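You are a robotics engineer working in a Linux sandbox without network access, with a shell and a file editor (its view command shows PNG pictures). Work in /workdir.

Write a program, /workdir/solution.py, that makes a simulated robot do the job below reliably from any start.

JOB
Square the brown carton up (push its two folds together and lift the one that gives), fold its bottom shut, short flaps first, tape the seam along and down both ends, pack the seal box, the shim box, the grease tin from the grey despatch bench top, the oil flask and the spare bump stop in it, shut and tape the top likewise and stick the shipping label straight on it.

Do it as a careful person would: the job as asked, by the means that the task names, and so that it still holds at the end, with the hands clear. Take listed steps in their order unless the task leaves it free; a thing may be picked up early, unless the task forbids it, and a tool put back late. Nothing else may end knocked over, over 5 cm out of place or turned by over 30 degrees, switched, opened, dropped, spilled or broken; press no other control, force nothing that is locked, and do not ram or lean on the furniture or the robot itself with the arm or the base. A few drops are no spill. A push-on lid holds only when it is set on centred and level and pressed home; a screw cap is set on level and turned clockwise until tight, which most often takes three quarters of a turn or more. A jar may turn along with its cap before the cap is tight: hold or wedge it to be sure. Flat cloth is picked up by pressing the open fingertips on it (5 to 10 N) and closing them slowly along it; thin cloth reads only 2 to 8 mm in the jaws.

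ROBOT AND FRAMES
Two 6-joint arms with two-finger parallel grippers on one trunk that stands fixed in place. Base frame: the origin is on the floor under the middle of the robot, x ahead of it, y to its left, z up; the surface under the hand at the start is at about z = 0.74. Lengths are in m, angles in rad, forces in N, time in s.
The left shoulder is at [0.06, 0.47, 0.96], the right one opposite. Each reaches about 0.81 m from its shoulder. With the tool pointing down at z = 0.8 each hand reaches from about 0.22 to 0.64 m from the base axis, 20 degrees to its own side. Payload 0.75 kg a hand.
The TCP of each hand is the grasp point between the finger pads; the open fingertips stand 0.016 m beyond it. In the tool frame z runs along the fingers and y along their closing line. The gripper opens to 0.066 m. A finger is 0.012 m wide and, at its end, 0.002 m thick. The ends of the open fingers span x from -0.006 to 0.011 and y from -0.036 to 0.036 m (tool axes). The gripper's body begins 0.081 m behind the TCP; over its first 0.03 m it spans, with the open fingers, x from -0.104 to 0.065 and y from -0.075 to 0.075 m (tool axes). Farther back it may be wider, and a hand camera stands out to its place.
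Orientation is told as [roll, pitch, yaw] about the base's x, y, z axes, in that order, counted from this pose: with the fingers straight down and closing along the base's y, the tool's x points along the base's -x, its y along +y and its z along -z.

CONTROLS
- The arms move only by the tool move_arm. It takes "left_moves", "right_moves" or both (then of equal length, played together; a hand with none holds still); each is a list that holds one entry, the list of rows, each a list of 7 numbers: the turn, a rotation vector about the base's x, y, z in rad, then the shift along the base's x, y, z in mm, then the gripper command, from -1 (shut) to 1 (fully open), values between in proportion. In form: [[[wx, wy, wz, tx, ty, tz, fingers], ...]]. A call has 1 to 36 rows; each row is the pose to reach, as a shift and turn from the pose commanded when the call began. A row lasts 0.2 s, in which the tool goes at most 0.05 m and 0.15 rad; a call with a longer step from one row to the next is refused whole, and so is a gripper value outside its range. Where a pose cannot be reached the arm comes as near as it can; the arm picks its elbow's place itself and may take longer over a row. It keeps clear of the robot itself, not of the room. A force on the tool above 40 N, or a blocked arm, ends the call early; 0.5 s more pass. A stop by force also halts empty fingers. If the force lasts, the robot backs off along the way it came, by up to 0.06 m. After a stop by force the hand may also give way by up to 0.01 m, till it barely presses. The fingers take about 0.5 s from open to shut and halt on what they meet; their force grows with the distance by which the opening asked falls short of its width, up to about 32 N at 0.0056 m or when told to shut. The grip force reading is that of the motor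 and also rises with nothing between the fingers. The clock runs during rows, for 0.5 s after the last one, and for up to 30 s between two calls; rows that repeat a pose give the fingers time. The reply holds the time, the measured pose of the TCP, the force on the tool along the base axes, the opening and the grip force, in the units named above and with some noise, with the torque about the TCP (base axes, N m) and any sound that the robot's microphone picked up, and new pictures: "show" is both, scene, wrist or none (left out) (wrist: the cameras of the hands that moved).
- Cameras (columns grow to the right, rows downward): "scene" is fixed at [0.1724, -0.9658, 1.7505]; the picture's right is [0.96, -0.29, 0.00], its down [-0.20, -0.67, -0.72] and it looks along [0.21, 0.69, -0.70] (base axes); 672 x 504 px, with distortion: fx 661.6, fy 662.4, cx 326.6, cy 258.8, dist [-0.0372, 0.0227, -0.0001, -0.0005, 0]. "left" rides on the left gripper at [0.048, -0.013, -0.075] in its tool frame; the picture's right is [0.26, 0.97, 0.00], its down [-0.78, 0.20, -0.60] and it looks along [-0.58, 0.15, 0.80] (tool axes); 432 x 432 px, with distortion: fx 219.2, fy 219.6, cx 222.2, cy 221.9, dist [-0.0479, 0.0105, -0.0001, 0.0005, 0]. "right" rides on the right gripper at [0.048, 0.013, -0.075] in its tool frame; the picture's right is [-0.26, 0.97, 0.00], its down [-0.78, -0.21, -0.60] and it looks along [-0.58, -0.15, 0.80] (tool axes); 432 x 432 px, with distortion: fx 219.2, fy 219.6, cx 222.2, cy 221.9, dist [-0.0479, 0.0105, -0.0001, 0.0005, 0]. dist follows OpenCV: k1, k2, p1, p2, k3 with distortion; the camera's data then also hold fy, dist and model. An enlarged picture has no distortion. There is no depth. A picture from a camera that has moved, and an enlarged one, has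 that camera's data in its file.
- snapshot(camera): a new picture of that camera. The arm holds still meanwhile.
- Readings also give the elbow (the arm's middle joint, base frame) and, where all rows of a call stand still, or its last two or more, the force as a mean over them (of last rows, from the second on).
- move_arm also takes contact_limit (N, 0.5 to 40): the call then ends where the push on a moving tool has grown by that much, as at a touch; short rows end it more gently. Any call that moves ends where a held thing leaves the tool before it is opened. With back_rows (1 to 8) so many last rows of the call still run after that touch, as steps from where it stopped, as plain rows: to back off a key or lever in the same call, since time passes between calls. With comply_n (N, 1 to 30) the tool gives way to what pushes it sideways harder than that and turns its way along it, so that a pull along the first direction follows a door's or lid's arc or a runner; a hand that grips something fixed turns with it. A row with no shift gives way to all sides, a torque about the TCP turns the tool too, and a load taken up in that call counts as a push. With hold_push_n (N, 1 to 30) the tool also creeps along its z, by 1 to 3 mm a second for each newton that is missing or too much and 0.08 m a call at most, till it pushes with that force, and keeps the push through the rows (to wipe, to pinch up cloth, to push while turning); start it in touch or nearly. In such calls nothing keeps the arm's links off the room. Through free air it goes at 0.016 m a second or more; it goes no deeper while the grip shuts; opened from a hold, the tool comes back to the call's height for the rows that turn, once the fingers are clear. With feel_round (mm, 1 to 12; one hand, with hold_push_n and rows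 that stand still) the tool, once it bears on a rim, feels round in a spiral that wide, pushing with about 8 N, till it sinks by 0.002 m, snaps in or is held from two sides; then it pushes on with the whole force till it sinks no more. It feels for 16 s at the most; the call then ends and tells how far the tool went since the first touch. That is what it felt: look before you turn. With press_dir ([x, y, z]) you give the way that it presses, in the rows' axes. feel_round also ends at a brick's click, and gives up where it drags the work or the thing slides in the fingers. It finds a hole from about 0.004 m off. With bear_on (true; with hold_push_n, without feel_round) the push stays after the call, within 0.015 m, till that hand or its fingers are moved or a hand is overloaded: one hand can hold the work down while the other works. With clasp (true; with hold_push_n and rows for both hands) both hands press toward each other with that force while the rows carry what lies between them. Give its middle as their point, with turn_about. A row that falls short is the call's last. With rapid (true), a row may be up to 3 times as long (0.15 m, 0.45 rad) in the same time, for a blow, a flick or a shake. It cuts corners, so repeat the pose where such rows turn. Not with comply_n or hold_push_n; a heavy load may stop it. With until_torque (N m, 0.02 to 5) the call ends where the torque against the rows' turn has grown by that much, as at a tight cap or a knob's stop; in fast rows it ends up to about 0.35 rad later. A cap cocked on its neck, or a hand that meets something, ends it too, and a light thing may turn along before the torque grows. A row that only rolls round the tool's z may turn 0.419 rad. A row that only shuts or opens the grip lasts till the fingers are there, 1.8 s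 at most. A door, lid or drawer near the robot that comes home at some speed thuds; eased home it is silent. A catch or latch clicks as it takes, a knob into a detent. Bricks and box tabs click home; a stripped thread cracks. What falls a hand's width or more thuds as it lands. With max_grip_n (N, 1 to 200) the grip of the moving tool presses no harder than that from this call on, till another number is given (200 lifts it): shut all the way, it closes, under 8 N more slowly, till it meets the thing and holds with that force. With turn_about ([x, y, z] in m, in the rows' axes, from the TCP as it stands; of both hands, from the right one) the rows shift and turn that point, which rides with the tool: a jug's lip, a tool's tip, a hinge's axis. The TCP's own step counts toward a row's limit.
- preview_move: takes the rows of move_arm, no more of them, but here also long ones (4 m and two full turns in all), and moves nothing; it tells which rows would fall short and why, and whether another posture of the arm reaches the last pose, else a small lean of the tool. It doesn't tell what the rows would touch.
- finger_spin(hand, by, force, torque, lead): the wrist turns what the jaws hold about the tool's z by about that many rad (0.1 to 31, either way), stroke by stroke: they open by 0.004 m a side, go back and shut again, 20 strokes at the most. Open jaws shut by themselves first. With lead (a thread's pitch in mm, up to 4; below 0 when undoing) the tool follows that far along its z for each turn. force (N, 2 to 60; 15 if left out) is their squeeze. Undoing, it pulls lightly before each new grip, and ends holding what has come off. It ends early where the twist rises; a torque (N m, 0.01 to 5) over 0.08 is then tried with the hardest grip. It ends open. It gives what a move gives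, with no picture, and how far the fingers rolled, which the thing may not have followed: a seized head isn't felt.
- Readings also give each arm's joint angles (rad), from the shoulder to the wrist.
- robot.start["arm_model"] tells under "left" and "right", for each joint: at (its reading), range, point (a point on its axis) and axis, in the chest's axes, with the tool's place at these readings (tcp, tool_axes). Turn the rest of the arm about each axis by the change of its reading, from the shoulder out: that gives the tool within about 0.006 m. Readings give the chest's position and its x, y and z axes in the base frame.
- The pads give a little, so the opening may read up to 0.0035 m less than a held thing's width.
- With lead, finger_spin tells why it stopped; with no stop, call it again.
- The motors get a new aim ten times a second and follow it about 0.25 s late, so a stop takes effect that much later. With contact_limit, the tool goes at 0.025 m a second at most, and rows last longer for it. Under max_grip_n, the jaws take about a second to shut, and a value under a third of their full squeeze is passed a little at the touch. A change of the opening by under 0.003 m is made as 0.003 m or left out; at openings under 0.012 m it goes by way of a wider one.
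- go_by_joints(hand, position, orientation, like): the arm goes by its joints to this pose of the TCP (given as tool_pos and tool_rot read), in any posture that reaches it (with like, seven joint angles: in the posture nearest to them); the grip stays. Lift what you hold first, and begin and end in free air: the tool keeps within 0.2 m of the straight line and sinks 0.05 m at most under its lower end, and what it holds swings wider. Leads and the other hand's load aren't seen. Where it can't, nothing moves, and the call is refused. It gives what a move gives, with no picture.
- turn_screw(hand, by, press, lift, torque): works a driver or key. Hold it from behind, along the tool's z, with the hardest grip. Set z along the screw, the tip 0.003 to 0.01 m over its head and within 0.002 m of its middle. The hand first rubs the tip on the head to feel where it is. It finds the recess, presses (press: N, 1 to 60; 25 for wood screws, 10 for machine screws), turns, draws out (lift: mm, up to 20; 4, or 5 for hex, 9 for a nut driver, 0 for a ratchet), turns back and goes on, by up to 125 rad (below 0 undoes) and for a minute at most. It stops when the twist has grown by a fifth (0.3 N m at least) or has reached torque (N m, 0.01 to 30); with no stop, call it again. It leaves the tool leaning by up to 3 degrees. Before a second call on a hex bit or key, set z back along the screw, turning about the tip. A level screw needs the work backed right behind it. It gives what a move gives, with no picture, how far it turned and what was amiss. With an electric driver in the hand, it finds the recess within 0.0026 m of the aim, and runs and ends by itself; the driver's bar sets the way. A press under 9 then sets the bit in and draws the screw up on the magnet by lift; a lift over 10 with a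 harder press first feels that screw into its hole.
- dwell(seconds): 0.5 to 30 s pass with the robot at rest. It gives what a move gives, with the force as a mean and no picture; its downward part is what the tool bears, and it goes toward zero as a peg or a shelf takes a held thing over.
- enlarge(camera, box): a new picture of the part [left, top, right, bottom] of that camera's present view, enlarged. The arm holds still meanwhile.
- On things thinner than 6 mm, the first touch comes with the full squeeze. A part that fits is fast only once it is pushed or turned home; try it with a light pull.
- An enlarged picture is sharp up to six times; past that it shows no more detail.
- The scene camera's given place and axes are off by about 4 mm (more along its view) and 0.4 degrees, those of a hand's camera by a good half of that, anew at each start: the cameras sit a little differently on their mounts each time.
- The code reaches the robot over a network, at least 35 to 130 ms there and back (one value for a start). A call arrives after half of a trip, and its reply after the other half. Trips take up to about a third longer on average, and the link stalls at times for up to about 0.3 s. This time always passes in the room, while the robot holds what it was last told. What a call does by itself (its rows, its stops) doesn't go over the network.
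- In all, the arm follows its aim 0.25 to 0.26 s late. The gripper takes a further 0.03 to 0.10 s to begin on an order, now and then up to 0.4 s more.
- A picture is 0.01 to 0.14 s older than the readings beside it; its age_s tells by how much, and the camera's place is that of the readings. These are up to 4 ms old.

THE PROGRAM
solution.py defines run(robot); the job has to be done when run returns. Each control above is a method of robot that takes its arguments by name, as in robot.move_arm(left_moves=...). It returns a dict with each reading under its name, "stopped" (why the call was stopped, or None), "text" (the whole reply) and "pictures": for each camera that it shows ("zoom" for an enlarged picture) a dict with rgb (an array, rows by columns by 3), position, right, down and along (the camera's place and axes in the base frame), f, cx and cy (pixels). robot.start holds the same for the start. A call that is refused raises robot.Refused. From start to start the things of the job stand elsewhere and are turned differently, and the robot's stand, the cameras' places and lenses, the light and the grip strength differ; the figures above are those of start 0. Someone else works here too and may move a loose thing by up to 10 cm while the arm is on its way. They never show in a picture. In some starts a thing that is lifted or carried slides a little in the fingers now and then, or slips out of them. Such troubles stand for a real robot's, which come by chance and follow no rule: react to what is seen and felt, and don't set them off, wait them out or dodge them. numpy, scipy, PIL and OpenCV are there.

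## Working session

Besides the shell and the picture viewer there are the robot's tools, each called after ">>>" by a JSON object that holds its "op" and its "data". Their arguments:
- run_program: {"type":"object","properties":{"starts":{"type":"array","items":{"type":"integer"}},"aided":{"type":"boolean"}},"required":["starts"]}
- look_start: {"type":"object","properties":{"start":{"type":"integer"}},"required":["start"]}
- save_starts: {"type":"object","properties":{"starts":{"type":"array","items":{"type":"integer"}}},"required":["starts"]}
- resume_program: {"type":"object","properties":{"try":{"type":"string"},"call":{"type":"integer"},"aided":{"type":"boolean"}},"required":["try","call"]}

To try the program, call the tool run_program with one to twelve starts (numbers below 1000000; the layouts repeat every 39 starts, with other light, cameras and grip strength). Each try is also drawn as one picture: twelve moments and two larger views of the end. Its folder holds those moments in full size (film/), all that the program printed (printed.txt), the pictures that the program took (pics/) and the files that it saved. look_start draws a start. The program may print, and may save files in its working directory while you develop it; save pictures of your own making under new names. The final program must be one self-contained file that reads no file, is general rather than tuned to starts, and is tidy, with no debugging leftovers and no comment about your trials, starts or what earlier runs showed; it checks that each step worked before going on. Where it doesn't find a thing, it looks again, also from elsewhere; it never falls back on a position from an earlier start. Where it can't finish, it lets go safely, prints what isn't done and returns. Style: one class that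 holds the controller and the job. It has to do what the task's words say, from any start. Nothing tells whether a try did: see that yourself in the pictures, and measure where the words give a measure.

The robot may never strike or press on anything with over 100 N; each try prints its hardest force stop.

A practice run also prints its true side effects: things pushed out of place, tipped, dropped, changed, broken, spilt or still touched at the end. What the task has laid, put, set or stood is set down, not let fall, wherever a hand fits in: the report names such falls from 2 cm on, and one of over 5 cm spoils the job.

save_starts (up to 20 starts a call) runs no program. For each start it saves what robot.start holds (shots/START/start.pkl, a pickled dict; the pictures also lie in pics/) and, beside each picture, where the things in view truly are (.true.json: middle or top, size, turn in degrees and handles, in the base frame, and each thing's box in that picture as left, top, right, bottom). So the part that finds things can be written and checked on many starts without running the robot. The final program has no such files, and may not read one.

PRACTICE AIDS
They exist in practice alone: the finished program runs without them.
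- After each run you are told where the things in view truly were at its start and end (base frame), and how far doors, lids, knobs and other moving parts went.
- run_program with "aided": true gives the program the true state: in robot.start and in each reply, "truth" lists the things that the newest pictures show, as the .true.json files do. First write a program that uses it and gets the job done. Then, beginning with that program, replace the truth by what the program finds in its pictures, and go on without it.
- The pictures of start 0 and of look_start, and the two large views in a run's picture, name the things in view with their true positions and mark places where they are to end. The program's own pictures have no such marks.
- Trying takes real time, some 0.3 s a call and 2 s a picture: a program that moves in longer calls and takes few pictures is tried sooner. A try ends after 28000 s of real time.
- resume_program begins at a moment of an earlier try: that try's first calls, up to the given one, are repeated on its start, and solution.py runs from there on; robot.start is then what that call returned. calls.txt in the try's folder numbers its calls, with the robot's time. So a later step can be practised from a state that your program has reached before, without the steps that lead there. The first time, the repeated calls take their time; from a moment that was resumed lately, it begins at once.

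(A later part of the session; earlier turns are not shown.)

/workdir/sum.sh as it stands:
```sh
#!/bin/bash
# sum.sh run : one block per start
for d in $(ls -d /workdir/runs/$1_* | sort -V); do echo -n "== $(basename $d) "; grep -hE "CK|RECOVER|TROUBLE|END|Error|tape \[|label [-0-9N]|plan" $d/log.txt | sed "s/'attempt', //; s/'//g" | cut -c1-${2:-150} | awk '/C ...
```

>>> {"op": "run_program", "data": {"starts": [1,3,4,7,10,12,25,2], "aided": true}}

```text
start 1: the program ran to its end; ended at 963 s after 583 calls; force stops 0; side effects: none; picture: runs/100_start1/film.png
truly, at the start (base frame, m): brown carton middle [0.47, -0.115, 0.742], turned -90.0 degrees; seal box middle [0.458, 0.29, 0.756], turned 163.0 degrees; brown carton inside top [0.425, -0.115, 0.828], turned -90.0 degrees; shim box middle [0.424, 0.106, 0.751], turned -175.0 degrees; grease tin middle [0.337, 0.213, 0.753], turned -52.0 degrees; oil flask middle [0.44, 0.193, 0.755], turned -93.0 degrees; spare bump stop middle [0.54, 0.072, 0.76], turned 147.0 degrees; shipping label middle [0.625, 0.145, 0.815], turned -90.0 degrees; brown carton left bottom flap middle [0.38, -0.08, 0.749], turned to 0.0 degrees (shut 90.0, open 0.0); brown carton front bottom flap middle [0.376, -0.115, 0.742], turned to 0.0 degrees (shut 90.0, open 0.0); label feeder middle [0.651, 0.145, 0.777], turned -90.0 degrees; brown carton back bottom flap middle [0.376, -0.285, 0.752], turned to 0.0 degrees (shut 90.0, open 0.0); brown carton left wall middle [0.47, -0.08, 0.749], turned to 2.0 degrees (shut 90.0, open 0.0); brown carton right bottom flap middle [0.38, -0.32, 0.745], turned to -0.0 degrees (shut 90.0, open 0.0); brown carton back wall middle [0.47, -0.285, 0.752], turned to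 178.0 degrees (shut 90.0, open 0.0); brown carton left top flap middle [0.56, -0.08, 0.749], turned to 0.0 degrees (shut 90.0, open 0.0)
truly, at the end (base frame, m): brown carton middle [0.467, 0.007, 0.792], turned -75.0 degrees; seal box middle [0.336, -0.032, 0.762], turned 108.0 degrees; brown carton inside top [0.383, -0.016, 0.748], turned -75.0 degrees; shim box middle [0.365, -0.11, 0.758], turned 107.0 degrees; grease tin middle [0.331, -0.032, 0.791], turned -135.0 degrees; oil flask middle [0.428, -0.013, 0.76], turned -74.0 degrees; spare bump stop middle [0.437, -0.01, 0.795], turned 33.0 degrees; shipping label middle [0.625, 0.145, 0.815], turned -90.0 degrees; brown carton right top flap middle [0.416, -0.136, 0.882], turned to 0.0 degrees (shut 90.0, open 0.0); brown carton left top flap middle [0.351, 0.099, 0.882], turned to 0.0 degrees (shut 90.0, open 0.0); brown carton right wall middle [0.416, -0.136, 0.792], turned to 87.8 degrees (shut 90.0, open 0.0); brown carton left wall middle [0.351, 0.099, 0.792], turned to 87.8 degrees (shut 90.0, open 0.0); brown carton front top flap middle [0.473, 0.009, 0.886], turned to -9.3 degrees (shut 90.0, open 0.0); brown carton right bottom flap middle [0.403, -0.095, 0.746], turned to 89.9 degrees (shut 90.0, open 0.0); brown carton left bottom flap middle [0.364, 0.058, 0.746], turned to 89.9 degrees (shut 90.0, open 0.0); brown carton back top flap middle [0.296, -0.046, 0.886], turned to -6.4 degrees (shut 90.0, open 0.0)
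truly, parts that move: brown carton left bottom flap turns from 90 (shut) to 0 (open) degrees: 0 at the start, 0 to 146.7 on the way, 89.9 at the end; brown carton front bottom flap turns from 90 (shut) to 0 (open) degrees: 0 at the start, -0.1 to 90.3 on the way, 90.2 at the end; brown carton back bottom flap turns from 90 (shut) to 0 (open) degrees: 0 at the start, 0 to 90.3 on the way, 90.2 at the end; brown carton left wall turns from 90 (shut) to 0 (open) degrees: 2 at the start, 2 to 135 on the way, 87.8 at the end; brown carton right bottom flap turns from 90 (shut) to 0 (open) degrees: -0 at the start, -0 to 153.5 on the way, 89.9 at the end; brown carton back wall turns from 90 (shut) to 0 (open) degrees: 178 at the start, 45 to 178 on the way, 92.2 at the end; brown carton left top flap turns from 90 (shut) to 0 (open) degrees: 0 at the start, 0 to 0 on the way, 0 at the end; brown carton right wall turns from 90 (shut) to 0 (open) degrees: 2 at the start, 2 to 135 on the way, 87.8 at the end

start 3: the program ran to its end; ended at 1140 s after 676 calls; force stops 0; side effects: none; picture: runs/100_start3/film.png
truly, at the start (base frame, m): brown carton middle [0.413, -0.203, 0.742], turned -71.0 degrees; seal box middle [0.341, 0.18, 0.756], turned -15.0 degrees; brown carton inside top [0.371, -0.218, 0.828], turned -71.0 degrees; shim box middle [0.399, 0.025, 0.751], turned -159.0 degrees; grease tin middle [0.483, 0.064, 0.753], turned -72.0 degrees; oil flask middle [0.467, 0.162, 0.755], turned 20.0 degrees; spare bump stop middle [0.582, -0.059, 0.76], turned 164.0 degrees; shipping label middle [0.671, 0.111, 0.815], turned -110.0 degrees; brown carton back wall middle [0.47, -0.363, 0.752], turned to 178.0 degrees (shut 90.0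, open 0.0); brown carton back top flap middle [0.558, -0.332, 0.752], turned to 0.0 degrees (shut 90.0, open 0.0); brown carton right wall middle [0.482, -0.396, 0.745], turned to 2.0 degrees (shut 90.0, open 0.0); brown carton back bottom flap middle [0.381, -0.394, 0.752], turned to 0.0 degrees (shut 90.0, open 0.0); brown carton right top flap middle [0.566, -0.366, 0.745], turned to -0.0 degrees (shut 90.0, open 0.0); brown carton left wall middle [0.402, -0.17, 0.749], turned to 2.0 degrees (shut 90.0, open 0.0); brown carton front top flap middle [0.502, -0.172, 0.742], turned to 0.0 degrees (shut 90.0, open 0.0); brown carton right bottom flap middle [0.397, -0.426, 0.745], turned to -0.0 degrees (shut 90.0, open 0.0)
truly, at the end (base frame, m): brown carton middle [0.472, 0.01, 0.792], turned -76.0 degrees; seal box middle [0.345, -0.027, 0.762], turned -73.0 degrees; brown carton inside top [0.388, -0.012, 0.748], turned -76.0 degrees; shim box middle [0.371, -0.103, 0.758], turned 103.0 degrees; grease tin middle [0.339, -0.024, 0.791], turned -83.0 degrees; oil flask middle [0.433, -0.006, 0.76], turned -74.0 degrees; spare bump stop middle [0.441, -0.008, 0.795], turned 114.0 degrees; shipping label middle [0.671, 0.111, 0.815], turned -110.0 degrees; brown carton right top flap middle [0.419, -0.133, 0.882], turned to 0.0 degrees (shut 90.0, open 0.0); brown carton left top flap middle [0.359, 0.102, 0.882], turned to 1.5 degrees (shut 90.0, open 0.0); brown carton right wall middle [0.419, -0.133, 0.792], turned to 87.7 degrees (shut 90.0, open 0.0); brown carton left wall middle [0.359, 0.103, 0.792], turned to 87.7 degrees (shut 90.0, open 0.0); brown carton front top flap middle [0.478, 0.011, 0.886], turned to -7.8 degrees (shut 90.0, open 0.0);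 brown carton left bottom flap middle [0.371, 0.062, 0.746], turned to 89.9 degrees (shut 90.0, open 0.0); brown carton right bottom flap middle [0.407, -0.092, 0.746], turned to 89.9 degrees (shut 90.0, open 0.0); brown carton back top flap middle [0.301, -0.041, 0.886], turned to -7.2 degrees (shut 90.0, open 0.0)
truly, parts that move: brown carton back wall turns from 90 (shut) to 0 (open) degrees: 178 at the start, 45 to 178 on the way, 92.3 at the end; brown carton back top flap turns from 90 (shut) to 0 (open) degrees: 0 at the start, -19.2 to 1.4 on the way, -7.2 at the end; brown carton right wall turns from 90 (shut) to 0 (open) degrees: 2 at the start, 2 to 135 on the way, 87.7 at the end; brown carton back bottom flap turns from 90 (shut) to 0 (open) degrees: 0 at the start, 0 to 90.3 on the way, 90.2 at the end; brown carton right top flap turns from 90 (shut) to 0 (open) degrees: -0 at the start, -0 to -0 on the way, 0 at the end; brown carton left wall turns from 90 (shut) to 0 (open) degrees: 2 at the start, 2 to 135 on the way, 87.7 at the end; brown carton front top flap turns from 90 (shut) to 0 (open) degrees: 0 at the start, -20.8 to 6.7 on the way, -7.8 at the end; brown carton right bottom flap turns from 90 (shut) to 0 (open) degrees: -0 at the start, -0 to 155.4 on the way, 89.9 at the end

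start 4: the program ran to its end; ended at 1452 s after 840 calls; force stops 0; side effects: none; picture: runs/100_start4/film.png
truly, at the start (base frame, m): brown carton middle [0.411, -0.306, 0.742], turned -100.0 degrees; seal box middle [0.334, 0.146, 0.756], turned 15.0 degrees; brown carton inside top [0.367, -0.298, 0.828], turned -100.0 degrees; shim box middle [0.26, -0.079, 0.751], turned 85.0 degrees; grease tin middle [0.344, -0.108, 0.753], turned -83.0 degrees; oil flask middle [0.389, -0.007, 0.755], turned 24.0 degrees; spare bump stop middle [0.441, 0.099, 0.76], turned 37.0 degrees; shipping label middle [0.525, -0.005, 0.815], turned -90.0 degrees; label feeder middle [0.551, -0.005, 0.777], turned -90.0 degrees; brown carton back wall middle [0.38, -0.473, 0.752], turned to 178.0 degrees (shut 90.0, open 0.0); brown carton back bottom flap middle [0.288, -0.457, 0.752], turned to 0.0 degrees (shut 90.0, open 0.0); brown carton back top flap middle [0.473, -0.49, 0.752], turned to 0.0 degrees (shut 90.0, open 0.0); brown carton right wall middle [0.374, -0.508, 0.745], turned to 2.0 degrees (shut 90.0, open 0.0); brown carton left bottom flap middle [0.329, -0.256, 0.749], turned to 0.0 degrees (shut 90.0, open 0.0); brown carton right bottom flap middle [0.286, -0.492, 0.745], turned to -0.0 degrees (shut 90.0, open 0.0); brown carton right top flap middle [0.463, -0.524, 0.745], turned to -0.0 degrees (shut 90.0, open 0.0)
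truly, at the end (base frame, m): brown carton middle [0.394, -0.049, 0.792], turned -36.0 degrees; shipping label middle [0.525, -0.005, 0.815], turned -90.0 degrees; label feeder middle [0.551, -0.005, 0.777], turned -90.0 degrees; brown carton front top flap middle [0.369, -0.084, 0.843], turned to 90.3 degrees (shut 90.0, open 0.0); brown carton right top flap middle [0.409, -0.168, 0.839], turned to 90.0 degrees (shut 90.0, open 0.0); brown carton left top flap middle [0.282, -0.074, 0.839], turned to 90.0 degrees (shut 90.0, open 0.0); brown carton back top flap middle [0.322, -0.158, 0.843], turned to 90.2 degrees (shut 90.0, open 0.0); brown carton right wall middle [0.444, -0.192, 0.792], turned to 88.0 degrees (shut 90.0, open 0.0); brown carton left wall middle [0.246, -0.05, 0.792], turned to 88.0 degrees (shut 90.0, open 0.0); brown carton back wall middle [0.297, -0.193, 0.792], turned to 92.0 degrees (shut 90.0, open 0.0); red tape gun middle [0.439, -0.714, 0.769], turned 7.0 degrees
truly, parts that move: brown carton back wall turns from 90 (shut) to 0 (open) degrees: 178 at the start, 45 to 178 on the way, 92 at the end; brown carton back bottom flap turns from 90 (shut) to 0 (open) degrees: 0 at the start, -1.5 to 90.3 on the way, 90.1 at the end; brown carton back top flap turns from 90 (shut) to 0 (open) degrees: 0 at the start, -17.9 to 90.3 on the way, 90.2 at the end; brown carton right wall turns from 90 (shut) to 0 (open) degrees: 2 at the start, 2 to 135 on the way, 88 at the end; brown carton left bottom flap turns from 90 (shut) to 0 (open) degrees: 0 at the start, 0 to 147.8 on the way, 89.7 at the end; brown carton right bottom flap turns from 90 (shut) to 0 (open) degrees: -0 at the start, -0 to 147.4 on the way, 89.7 at the end; brown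 carton right top flap turns from 90 (shut) to 0 (open) degrees: -0 at the start, -0 to 143.7 on the way, 90 at the end; brown carton left wall turns from 90 (shut) to 0 (open) degrees: 2 at the start, 2 to 96.3 on the way, 88 at the end

start 7: the program ran to its end; ended at 812 s after 517 calls; force stops 0; side effects: w carton right bottom is still touched; picture: runs/100_start7/film.png
truly, at the start (base frame, m): brown carton middle [0.444, -0.126, 0.742], turned -92.0 degrees; seal box middle [0.276, 0.214, 0.756], turned -94.0 degrees; brown carton inside top [0.399, -0.125, 0.828], turned -92.0 degrees; shim box middle [0.239, 0.03, 0.751], turned -119.0 degrees; grease tin middle [0.24, -0.174, 0.753], turned 69.0 degrees; oil flask middle [0.383, 0.125, 0.755], turned 79.0 degrees; spare bump stop middle [0.251, -0.049, 0.76], turned -81.0 degrees; shipping label middle [0.516, 0.103, 0.815], turned -103.0 degrees; brown carton back wall middle [0.439, -0.296, 0.752], turned to 178.0 degrees (shut 90.0, open 0.0); brown carton back bottom flap middle [0.346, -0.293, 0.752], turned to 0.0 degrees (shut 90.0, open 0.0); brown carton back top flap middle [0.533, -0.298, 0.752], turned to 0.0 degrees (shut 90.0, open 0.0); brown carton front bottom flap middle [0.35, -0.123, 0.742], turned to 0.0 degrees (shut 90.0, open 0.0); brown carton left wall middle [0.445, -0.091, 0.749], turned to 2.0 degrees (shut 90.0, open 0.0); label feeder middle [0.541, 0.098, 0.777], turned -103.0 degrees; brown carton left bottom flap middle [0.355, -0.088, 0.749], turned to 0.0 degrees (shut 90.0, open 0.0); brown carton front top flap middle [0.538, -0.129, 0.742], turned to 0.0 degrees (shut 90.0, open 0.0)
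truly, at the end (base frame, m): brown carton middle [0.385, 0.065, 0.795], turned -147.0 degrees; seal box middle [0.371, 0.297, 0.756], turned -169.0 degrees; shim box middle [0.239, 0.134, 0.751], turned -146.0 degrees; grease tin middle [0.623, 0.311, 0.753], turned 131.0 degrees; spare bump stop middle [0.276, 0.298, 0.76], turned 96.0 degrees; shipping label middle [0.516, 0.103, 0.815], turned -103.0 degrees; brown carton left wall middle [0.44, 0.09, 0.909], turned to 73.1 degrees (shut 90.0, open 0.0); brown carton back wall middle [0.305, -0.008, 0.931], turned to 106.9 degrees (shut 90.0, open 0.0); brown carton left bottom flap middle [0.389, 0.163, 0.917], turned to -0.2 degrees (shut 90.0, open 0.0); brown carton left top flap middle [0.491, 0.016, 0.9], turned to 0.7 degrees (shut 90.0, open 0.0); brown carton back bottom flap middle [0.251, 0.069, 0.94], turned to 0.1 degrees (shut 90.0, open 0.0); brown carton back top flap middle [0.358, -0.084, 0.922], turned to 0.6 degrees (shut 90.0, open 0.0); brown carton front bottom flap middle [0.332, 0.141, 0.805], turned to 0.4 degrees (shut 90.0, open 0.0); brown carton front top flap middle [0.439, -0.012, 0.788], turned to 1.8 degrees (shut 90.0, open 0.0); brown carton right wall middle [0.25, -0.033, 0.818], turned to 73.1 degrees (shut 90.0, open 0.0); brown carton right bottom flap middle [0.2, 0.042, 0.827], turned to 2.0 degrees (shut 90.0, open 0.0)
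truly, parts that move: brown carton back wall turns from 90 (shut) to 0 (open) degrees: 178 at the start, 45 to 178 on the way, 106.9 at the end; brown carton back bottom flap turns from 90 (shut) to 0 (open) degrees: 0 at the start, 0 to 2.9 on the way, 0.1 at the end; brown carton back top flap turns from 90 (shut) to 0 (open) degrees: 0 at the start, 0 to 0.6 on the way, 0.6 at the end; brown carton front bottom flap turns from 90 (shut) to 0 (open) degrees: 0 at the start, 0 to 0.6 on the way, 0.4 at the end; brown carton left wall turns from 90 (shut) to 0 (open) degrees: 2 at the start, 2 to 135 on the way, 73.1 at the end; brown carton left bottom flap turns from 90 (shut) to 0 (open) degrees: 0 at the start, -0.3 to 0.1 on the way, -0.2 at the end; brown carton front top flap turns from 90 (shut) to 0 (open) degrees: 0 at the start, 0 to 1.8 on the way, 1.8 at the end; brown carton left top flap turns from 90 (shut) to 0 (open) degrees: 0 at the start, -0.1 to 0.7 on the way, 0.7 at the end

start 10: the program ran to its end; ended at 723 s after 442 calls; force stops 3, the hardest at 40 N; side effects: w carton is still touched; w carton right is still touched; w carton back is still touched; w carton left is still touched; w carton back bottom is still touched; picture: runs/100_start10/film.png
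truly, at the start (base frame, m): brown carton middle [0.333, -0.234, 0.742], turned -80.0 degrees; seal box middle [0.242, 0.132, 0.756], turned -160.0 degrees; brown carton inside top [0.289, -0.241, 0.828], turned -80.0 degrees; shim box middle [0.345, -0.036, 0.751], turned -68.0 degrees; grease tin middle [0.538, -0.109, 0.753], turned 70.0 degrees; oil flask middle [0.335, 0.212, 0.755], turned 178.0 degrees; spare bump stop middle [0.382, 0.117, 0.76], turned 4.0 degrees; shipping label middle [0.474, 0.017, 0.815], turned -75.0 degrees; label feeder middle [0.499, 0.024, 0.777], turned -75.0 degrees; brown carton left wall middle [0.327, -0.199, 0.749], turned to 2.0 degrees (shut 90.0, open 0.0); brown carton back wall middle [0.362, -0.401, 0.752], turned to 178.0 degrees (shut 90.0, open 0.0); brown carton front bottom flap middle [0.24, -0.25, 0.742], turned to 0.0 degrees (shut 90.0, open 0.0); brown carton front top flap middle [0.425, -0.218, 0.742], turned to 0.0 degrees (shut 90.0, open 0.0); brown carton left bottom flap middle [0.238, -0.214, 0.749], turned to 0.0 degrees (shut 90.0, open 0.0); brown carton left top flap middle [0.415, -0.184, 0.749], turned to 0.0 degrees (shut 90.0, open 0.0); brown carton back bottom flap middle [0.269, -0.417, 0.752], turned to 0.0 degrees (shut 90.0, open 0.0)
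truly, at the end (base frame, m): brown carton middle [0.333, -0.169, 0.746], turned -101.0 degrees; seal box middle [0.471, 0.241, 0.756], turned -30.0 degrees; brown carton inside top [0.289, -0.158, 0.833], turned -101.0 degrees; shim box middle [0.582, 0.264, 0.751], turned -17.0 degrees; grease tin middle [0.233, 0.259, 0.753], turned 141.0 degrees; oil flask middle [0.335, 0.212, 0.755], turned 178.0 degrees; spare bump stop middle [0.254, 0.081, 0.76], turned -12.0 degrees; shipping label middle [0.486, 0.022, 0.815], turned -70.0 degrees; brown carton left wall middle [0.34, -0.133, 0.757], turned to 5.2 degrees (shut 90.0, open 0.0); brown carton right wall middle [0.295, -0.37, 0.76], turned to 5.2 degrees (shut 90.0, open 0.0); brown carton right top flap middle [0.384, -0.386, 0.76], turned to 0.3 degrees (shut 90.0, open 0.0); brown carton left bottom flap middle [0.251, -0.117, 0.756], turned to -0.3 degrees (shut 90.0, open 0.0); brown carton back wall middle [0.302, -0.335, 0.77], turned to 174.8 degrees (shut 90.0, open 0.0); brown carton left top flap middle [0.428, -0.15, 0.757], turned to -0.4 degrees (shut 90.0, open 0.0); brown carton right bottom flap middle [0.207, -0.353, 0.758], turned to -1.1 degrees (shut 90.0, open 0.0); brown carton back top flap middle [0.394, -0.352, 0.77], turned to -0.1 degrees (shut 90.0, open 0.0)
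truly, parts that move: brown carton left wall turns from 90 (shut) to 0 (open) degrees: 2 at the start, 2 to 9.5 on the way, 5.2 at the end; brown carton back wall turns from 90 (shut) to 0 (open) degrees: 178 at the start, 170.5 to 178 on the way, 174.8 at the end; brown carton front bottom flap turns from 90 (shut) to 0 (open) degrees: 0 at the start, 0 to 0.6 on the way, 0.6 at the end; brown carton front top flap turns from 90 (shut) to 0 (open) degrees: 0 at the start, 0 to 0.7 on the way, 0.7 at the end; brown carton left bottom flap turns from 90 (shut) to 0 (open) degrees: 0 at the start, -0.4 to 0 on the way, -0.3 at the end; brown carton left top flap turns from 90 (shut) to 0 (open) degrees: 0 at the start, -0.4 to 0 on the way, -0.4 at the end; brown carton back bottom flap turns from 90 (shut) to 0 (open) degrees: 0 at the start, -0.3 to 0.2 on the way, -0.2 at the end; brown carton right wall turns from 90 (shut) to 0 (open) degrees: 2 at the start, 2 to 9.5 on the way, 5.2 at the end

start 12: the program ran to its end; ended at 262 s after 154 calls; force stops 0; side effects: none; picture: runs/100_start12/film.png
truly, at the start (base frame, m): brown carton middle [0.393, -0.043, 0.742], turned -109.0 degrees; seal box middle [0.37, 0.384, 0.756], turned 96.0 degrees; brown carton inside top [0.351, -0.029, 0.828], turned -109.0 degrees; shim box middle [0.231, 0.133, 0.751], turned 71.0 degrees; grease tin middle [0.39, 0.162, 0.753], turned 116.0 degrees; oil flask middle [0.443, 0.287, 0.755], turned -93.0 degrees; spare bump stop middle [0.238, 0.268, 0.76], turned -1.0 degrees; shipping label middle [0.554, 0.245, 0.815], turned -72.0 degrees; brown carton left wall middle [0.405, -0.01, 0.749], turned to 2.0 degrees (shut 90.0, open 0.0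); brown carton front bottom flap middle [0.305, -0.013, 0.742], turned to 0.0 degrees (shut 90.0, open 0.0); brown carton left bottom flap middle [0.32, 0.019, 0.749], turned to 0.0 degrees (shut 90.0, open 0.0); brown carton back wall middle [0.338, -0.204, 0.752], turned to 178.0 degrees (shut 90.0, open 0.0); brown carton back bottom flap middle [0.249, -0.173, 0.752], turned to 0.0 degrees (shut 90.0, open 0.0); brown carton left top flap middle [0.49, -0.039, 0.749], turned to 0.0 degrees (shut 90.0, open 0.0); brown carton front top flap middle [0.482, -0.074, 0.742], turned to 0.0 degrees (shut 90.0, open 0.0); label feeder middle [0.579, 0.253, 0.777], turned -72.0 degrees
truly, at the end (base frame, m): brown carton middle [0.393, -0.043, 0.742], turned -109.0 degrees; seal box middle [0.37, 0.384, 0.756], turned 96.0 degrees; brown carton inside top [0.351, -0.029, 0.828], turned -109.0 degrees; shim box middle [0.286, 0.458, 0.751], turned 129.0 degrees; grease tin middle [0.286, 0.368, 0.753], turned 155.0 degrees; oil flask middle [0.487, 0.444, 0.755], turned 37.0 degrees; spare bump stop middle [0.238, 0.268, 0.76], turned -1.0 degrees; shipping label middle [0.554, 0.245, 0.815], turned -72.0 degrees; brown carton back wall middle [0.338, -0.204, 0.752], turned to 178.0 degrees (shut 90.0, open 0.0); brown carton left wall middle [0.405, -0.01, 0.749], turned to 2.0 degrees (shut 90.0, open 0.0); brown carton back bottom flap middle [0.249, -0.173, 0.752], turned to 0.0 degrees (shut 90.0, open 0.0); brown carton left bottom flap middle [0.32, 0.019, 0.749], turned to 0.0 degrees (shut 90.0, open 0.0); brown carton back top flap middle [0.427, -0.234, 0.752], turned to 0.0 degrees (shut 90.0, open 0.0); brown carton left top flap middle [0.49, -0.039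, 0.749], turned to 0.0 degrees (shut 90.0, open 0.0); brown carton front bottom flap middle [0.305, -0.013, 0.742], turned to 0.0 degrees (shut 90.0, open 0.0); brown carton front top flap middle [0.482, -0.074, 0.742], turned to 0.0 degrees (shut 90.0, open 0.0)
truly, parts that move: brown carton left wall turns from 90 (shut) to 0 (open) degrees: 2 at the start, 2 to 2 on the way, 2 at the end; brown carton front bottom flap turns from 90 (shut) to 0 (open) degrees: 0 at the start, 0 to 0 on the way, 0 at the end; brown carton left bottom flap turns from 90 (shut) to 0 (open) degrees: 0 at the start, 0 to 0 on the way, 0 at the end; brown carton back wall turns from 90 (shut) to 0 (open) degrees: 178 at the start, 178 to 178 on the way, 178 at the end; brown carton back bottom flap turns from 90 (shut) to 0 (open) degrees: 0 at the start, 0 to 0 on the way, 0 at the end; brown carton left top flap turns from 90 (shut) to 0 (open) degrees: 0 at the start, 0 to 0 on the way, 0 at the end; brown carton front top flap turns from 90 (shut) to 0 (open) degrees: 0 at the start, 0 to 0 on the way, 0 at the end; brown carton back top flap turns from 90 (shut) to 0 (open) degrees: 0 at the start, 0 to 0 on the way, 0 at the end

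start 25: the program ran to its end; ended at 1152 s after 670 calls; force stops 3, the hardest at 40 N; side effects: w gun is still touched; picture: runs/100_start25/film.png
truly, at the start (base frame, m): seal box middle [0.442, 0.228, 0.756], turned -107.0 degrees; brown carton inside top [0.479, -0.172, 0.828], turned -84.0 degrees; shim box middle [0.398, 0.067, 0.751], turned -97.0 degrees; grease tin middle [0.484, 0.124, 0.753], turned -28.0 degrees; oil flask middle [0.558, 0.219, 0.755], turned 172.0 degrees; spare bump stop middle [0.541, 0.007, 0.76], turned 117.0 degrees; shipping label middle [0.674, 0.161, 0.815], turned -79.0 degrees; brown carton front bottom flap middle [0.43, -0.177, 0.742], turned to 0.0 degrees (shut 90.0, open 0.0); brown carton left bottom flap middle [0.431, -0.142, 0.749], turned to 0.0 degrees (shut 90.0, open 0.0); brown carton back bottom flap middle [0.447, -0.346, 0.752], turned to 0.0 degrees (shut 90.0, open 0.0); brown carton left wall middle [0.52, -0.133, 0.749], turned to 2.0 degrees (shut 90.0, open 0.0); brown carton right bottom flap middle [0.455, -0.381, 0.745], turned to -0.0 degrees (shut 90.0, open 0.0); brown carton back wall middle [0.541, -0.337, 0.752], turned to 178.0 degrees (shut 90.0, open 0.0); brown carton right wall middle [0.544, -0.372, 0.745], turned to 2.0 degrees (shut 90.0, open 0.0); brown carton left top flap middle [0.61, -0.124, 0.749], turned to 0.0 degrees (shut 90.0, open 0.0); brown carton front top flap middle [0.617, -0.158, 0.742], turned to 0.0 degrees (shut 90.0, open 0.0)
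truly, at the end (base frame, m): brown carton middle [0.459, 0.072, 0.793], turned -39.0 degrees; shim box middle [0.443, -0.083, 0.758], turned -41.0 degrees; spare bump stop middle [0.431, 0.029, 0.796], turned -95.0 degrees; shipping label middle [0.674, 0.161, 0.815], turned -79.0 degrees; red tape gun middle [0.207, 0.107, 0.956], turned -34.0 degrees; brown carton front top flap middle [0.464, 0.078, 0.886], turned to -10.1 degrees (shut 90.0, open 0.0); brown carton left wall middle [0.313, 0.079, 0.793], turned to 87.8 degrees (shut 90.0, open 0.0); brown carton left top flap middle [0.347, 0.053, 0.839], turned to 90.6 degrees (shut 90.0, open 0.0); brown carton back top flap middle [0.351, -0.072, 0.886], turned to -8.4 degrees (shut 90.0, open 0.0); brown carton right top flap middle [0.468, -0.048, 0.841], turned to 87.5 degrees (shut 90.0, open 0.0); brown carton left bottom flap middle [0.347, 0.053, 0.746], turned to 89.7 degrees (shut 90.0, open 0.0); brown carton right wall middle [0.502, -0.074, 0.793], turned to 87.8 degrees (shut 90.0, open 0.0); brown carton back wall middle [0.355, -0.067, 0.792], turned to 92.2 degrees (shut 90.0, open 0.0); label feeder middle [0.699, 0.166, 0.777], turned -79.0 degrees
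truly, parts that move: brown carton front bottom flap turns from 90 (shut) to 0 (open) degrees: 0 at the start, 0 to 90.3 on the way, 89.9 at the end; brown carton left bottom flap turns from 90 (shut) to 0 (open) degrees: 0 at the start, 0 to 145.6 on the way, 89.7 at the end; brown carton back bottom flap turns from 90 (shut) to 0 (open) degrees: 0 at the start, 0 to 90.3 on the way, 89.9 at the end; brown carton left wall turns from 90 (shut) to 0 (open) degrees: 2 at the start, 2 to 93.8 on the way, 87.8 at the end; brown carton right bottom flap turns from 90 (shut) to 0 (open) degrees: -0 at the start, -0 to 157.7 on the way, 89.7 at the end; brown carton back wall turns from 90 (shut) to 0 (open) degrees: 178 at the start, 45 to 178 on the way, 92.2 at the end; brown carton right wall turns from 90 (shut) to 0 (open) degrees: 2 at the start, 2 to 135 on the way, 87.8 at the end; brown carton left top flap turns from 90 (shut) to 0 (open) degrees: 0 at the start, 0 to 148.9 on the way, 90.6 at the end

start 2: the program ran to its end; ended at 1377 s after 786 calls; force stops 0; side effects: none; picture: runs/100_start2/film.png
truly, at the start (base frame, m): brown carton middle [0.467, -0.152, 0.742], turned -82.0 degrees; seal box middle [0.264, -0.027, 0.756], turned -80.0 degrees; brown carton inside top [0.423, -0.158, 0.828], turned -82.0 degrees; shim box middle [0.372, 0.038, 0.751], turned -115.0 degrees; grease tin middle [0.492, 0.081, 0.753], turned 123.0 degrees; oil flask middle [0.451, 0.197, 0.755], turned 121.0 degrees; spare bump stop middle [0.304, 0.198, 0.76], turned -138.0 degrees; shipping label middle [0.616, 0.122, 0.815], turned -86.0 degrees; brown carton back wall middle [0.49, -0.321, 0.752], turned to 178.0 degrees (shut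 90.0, open 0.0); brown carton back bottom flap middle [0.397, -0.333, 0.752], turned to 0.0 degrees (shut 90.0, open 0.0); brown carton back top flap middle [0.583, -0.308, 0.752], turned to 0.0 degrees (shut 90.0, open 0.0); brown carton front bottom flap middle [0.374, -0.165, 0.742], turned to 0.0 degrees (shut 90.0, open 0.0); brown carton left wall middle [0.462, -0.117, 0.749], turned to 2.0 degrees (shut 90.0, open 0.0); brown carton left bottom flap middle [0.373, -0.13, 0.749], turned to 0.0 degrees (shut 90.0, open 0.0); brown carton front top flap middle [0.56, -0.139, 0.742], turned to 0.0 degrees (shut 90.0, open 0.0); brown carton left top flap middle [0.551, -0.105, 0.749], turned to 0.0 degrees (shut 90.0, open 0.0)
truly, at the end (base frame, m): brown carton middle [0.409, -0.036, 0.792], turned -28.0 degrees; shipping label middle [0.385, -0.074, 0.845], turned -118.0 degrees; brown carton left top flap middle [0.302, -0.075, 0.839], turned to 90.0 degrees (shut 90.0, open 0.0); brown carton left wall middle [0.263, -0.056, 0.792], turned to 88.1 degrees (shut 90.0, open 0.0); brown carton front top flap middle [0.389, -0.074, 0.843], turned to 90.3 degrees (shut 90.0, open 0.0); brown carton back wall middle [0.331, -0.191, 0.792], turned to 91.9 degrees (shut 90.0, open 0.0); brown carton back top flap middle [0.352, -0.153, 0.843], turned to 90.1 degrees (shut 90.0, open 0.0); red tape gun middle [0.513, -0.651, 0.769], turned 15.0 degrees
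truly, parts that move: brown carton back wall turns from 90 (shut) to 0 (open) degrees: 178 at the start, 45 to 178 on the way, 91.9 at the end; brown carton back bottom flap turns from 90 (shut) to 0 (open) degrees: 0 at the start, 0 to 90.3 on the way, 90 at the end; brown carton back top flap turns from 90 (shut) to 0 (open) degrees: 0 at the start, -18.3 to 90.2 on the way, 90.1 at the end; brown carton front bottom flap turns from 90 (shut) to 0 (open) degrees: 0 at the start, 0 to 90.3 on the way, 90.1 at the end; brown carton left wall turns from 90 (shut) to 0 (open) degrees: 2 at the start, 2 to 135 on the way, 88.1 at the end; brown carton left bottom flap turns from 90 (shut) to 0 (open) degrees: 0 at the start, 0 to 146.7 on the way, 89.7 at the end; brown carton front top flap turns from 90 (shut) to 0 (open) degrees: 0 at the start, -22.9 to 90.3 on the way, 90.3 at the end; brown carton left top flap turns from 90 (shut) to 0 (open) degrees: 0 at the start, -0.1 to 146.1 on the way, 90 at the end
```

```bash
cd /workdir; ./sum.sh 100 150
```

```text
== 100_start1 [62 96] plan (0.37,0.08,-90) (0.38,-0.08,-38) (0.39,-0.03,-75) edges 0.28 0.40 fit [20, 20, 20]
survey:63 clear:172 square:223 stand:241 short1:256 
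[336 578] tape [1. 1. 1.]
bottom:337 turn:368 seal:398 shim:427 grease:455 oil:483 
[501 835] RECOVER the spare bump stop was not gripped properly [pack, take_item]
spare:538 
[553 912] RECOVER the left arm cannot reach [0.37 0.13 0.91] [fold_short_flaps, move, solve]
[563 929] RECOVER the left arm cannot reach [0.37 0.13 0.91] [fold_short_flaps, move, solve]
[573 946] RECOVER the left arm cannot reach [0.37 0.13 0.91] [fold_short_flaps, move, solve]
[583 963] RECOVER the left arm cannot reach [0.37 0.13 0.91] [fold_short_flaps, move, solve]
== 100_start2 [62 93] plan (0.37,0.04,-90) (0.37,-0.10,-30) (0.36,-0.03,-83) edges 0.23 0.35 fit [20, 20, 20]
survey:63 clear:169 square:231 stand:248 short1:263 
[341 601] tape [1. 1. 0.]
[341 601] RECOVER the tape does not cover the seam and both ends [seal]
[356 621] tape [1. 1. 0.]
[446 790] tape [1. 1. 1.]
bottom:447 turn:478 seal:507 shim:535 grease:563 oil:590 spare:619 short2:646 
[723 1274] tape [1. 1. 1.]
top:724 
[737 1298] find label NONE [0.578, 0.122, 0.992]
[784 1373] label 0.0 ([0.385, -0.074, 0.845], -118.0, 0)
label:785 
[786 1377] END
== 100_start3 [62 91] plan (0.39,0.06,-82) (0.38,-0.08,-38) (0.39,-0.03,-75) edges 0.28 0.35 fit [20, 20, 20]
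survey:63 clear:190 square:253 stand:270 short1:285 
[363 624] tape [1. 1. 0.]
[363 624] RECOVER the tape does not cover the seam and both ends [seal]
[378 641] tape [1. 1. 0.]
[445 775] tape [1. 1. 1.]
bottom:446 turn:489 seal:517 shim:544 grease:573 oil:600 spare:628 
[643 1085] RECOVER the left arm cannot reach [0.38 0.12 0.91] [fold_short_flaps, move, solve]
[654 1103] RECOVER the left arm cannot reach [0.38 0.12 0.91] [fold_short_flaps, move, solve]
[665 1121] RECOVER the left arm cannot reach [0.38 0.12 0.91] [fold_short_flaps, move, solve]
[676 1140] RECOVER the left arm cannot reach [0.38 0.12 0.91] [fold_short_flaps, move, solve]
== 100_start4 [62 90] plan (0.37,-0.06,-98) (0.35,-0.12,-38) (0.33,-0.07,-83) edges 0.19 0.25 fit [-37, 2, 15]
survey:63 clear:176 square:251 stand:269 short1:284 
[363 622] tape [1. 1. 0.]
[363 622] RECOVER the tape does not cover the seam and both ends [seal]
[378 642] tape [1. 1. 0.]
[443 772] tape [1. 1. 0.]
[443 772] RECOVER the tape does not cover the seam and both ends [seal]
[458 792] tape [1. 1. 0.]
[524 924] tape [1. 1. 1.]
bottom:525 turn:556 seal:586 shim:616 grease:646 oil:674 spare:703 short2:730 
[811 1408] tape [1. 1. 1.]
top:812 
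[816 1417] RECOVER the left arm cannot reach [0.62 0.   0.82] [label, take_label, travel, solve]
[828 1434] RECOVER the left arm cannot reach [0.62 0.01 0.82] [label, take_label, travel, solve]
[840 1452] RECOVER the left arm cannot reach [0.62 0.01 0.82] [label, take_label, travel, solve]
== 100_start7 [62 93] plan (0.37,-0.02,-98) (0.37,-0.10,-38) (0.33,-0.05,-83) edges 0.20 0.36 fit [-11, 20, 17]
survey:63 clear:174 
[341 541] RECOVER a move was stopped (stopped in row 8 (left hand): the arm was blocked (hand on something outside); the commanded pose is now the mea
square:444 
[452 738] RECOVER the carton is not between the hands [stand_up, carry, check]
[475 766] RECOVER the carton was not found in the shape that it should have [recover, locate]
[496 789] RECOVER the carton was not found in the shape that it should have [recover, locate]
[517 812] RECOVER the carton was not found in the shape that it should have [recover, locate]
== 100_start10 [67 113] plan (0.35,-0.06,-98) (0.35,-0.14,-38) (0.33,-0.09,-69) edges 0.18 0.30 fit [-36, -1, -11]
survey:68 clear:178 
[208 333] RECOVER a move was stopped (stopped in row 9 (left hand): the force on the tool passed its limit at 40 N (the readings are from after the st
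[309 496] RECOVER a move was stopped (stopped in row 3 (right hand): the force on the tool passed its limit at 40 N (the readings are from after the s
[385 626] RECOVER a move was stopped (stopped in row 8 (right hand): the force on the tool passed its limit at 40 N (the readings are from after the s
[442 722] RECOVER a move was stopped (stopped in row 3 (left hand): the arm was blocked (hand on something outside); the commanded pose is now the mea
[442 722] TROUBLE a move was stopped (stopped in row 3 (left hand): the arm was blocked (hand on something outside); the commanded pose is now the mea
== 100_start12 [62 114] plan (0.39,0.10,-98) (0.37,-0.10,-38) (0.35,-0.05,-83) edges 0.20 0.50 fit [-8, 20, 20]
survey:63 clear:125 
[127 227] RECOVER the right arm cannot reach [ 0.33 -0.25  0.78] [square, drag, press_along, move, solve]
[136 238] RECOVER the right arm cannot reach [ 0.33 -0.25  0.78] [square, drag, press_along, move, solve]
[145 250] RECOVER the right arm cannot reach [ 0.33 -0.25  0.78] [square, drag, press_along, move, solve]
[154 262] RECOVER the right arm cannot reach [ 0.33 -0.25  0.78] [square, drag, press_along, move, solve]
[154 262] TROUBLE the right arm cannot reach [ 0.33 -0.25  0.78] [square, drag, press_along, move, solve]
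== 100_start25 [62 102] plan (0.44,0.04,-82) (0.43,-0.06,-38) (0.44,0.01,-69) edges 0.33 0.35 fit [20, -3, 20]
survey:63 clear:175 square:237 stand:254 short1:269 
[348 620] tape [1. 1. 1.]
bottom:349 turn:380 seal:408 shim:438 grease:465 oil:495 spare:523 
[561 960] RECOVER the carton was not found in the shape that it should have [fold_short_flaps, locate]
short2:597 
[664 1141] RECOVER the roller did not get over the near edge [seal, run_tape, tape_near_end]
[666 1144] RECOVER the right hand has no free way to [ 0.54 -0.66  0.88] [recover, let_go, return_gun, travel]
[668 1148] RECOVER the right hand has no free way to [ 0.54 -0.66  0.88] [recover, let_go, return_gun, travel]
[670 1152] RECOVER the right hand has no free way to [ 0.54 -0.66  0.88] [recover, let_go, return_gun, travel]
```

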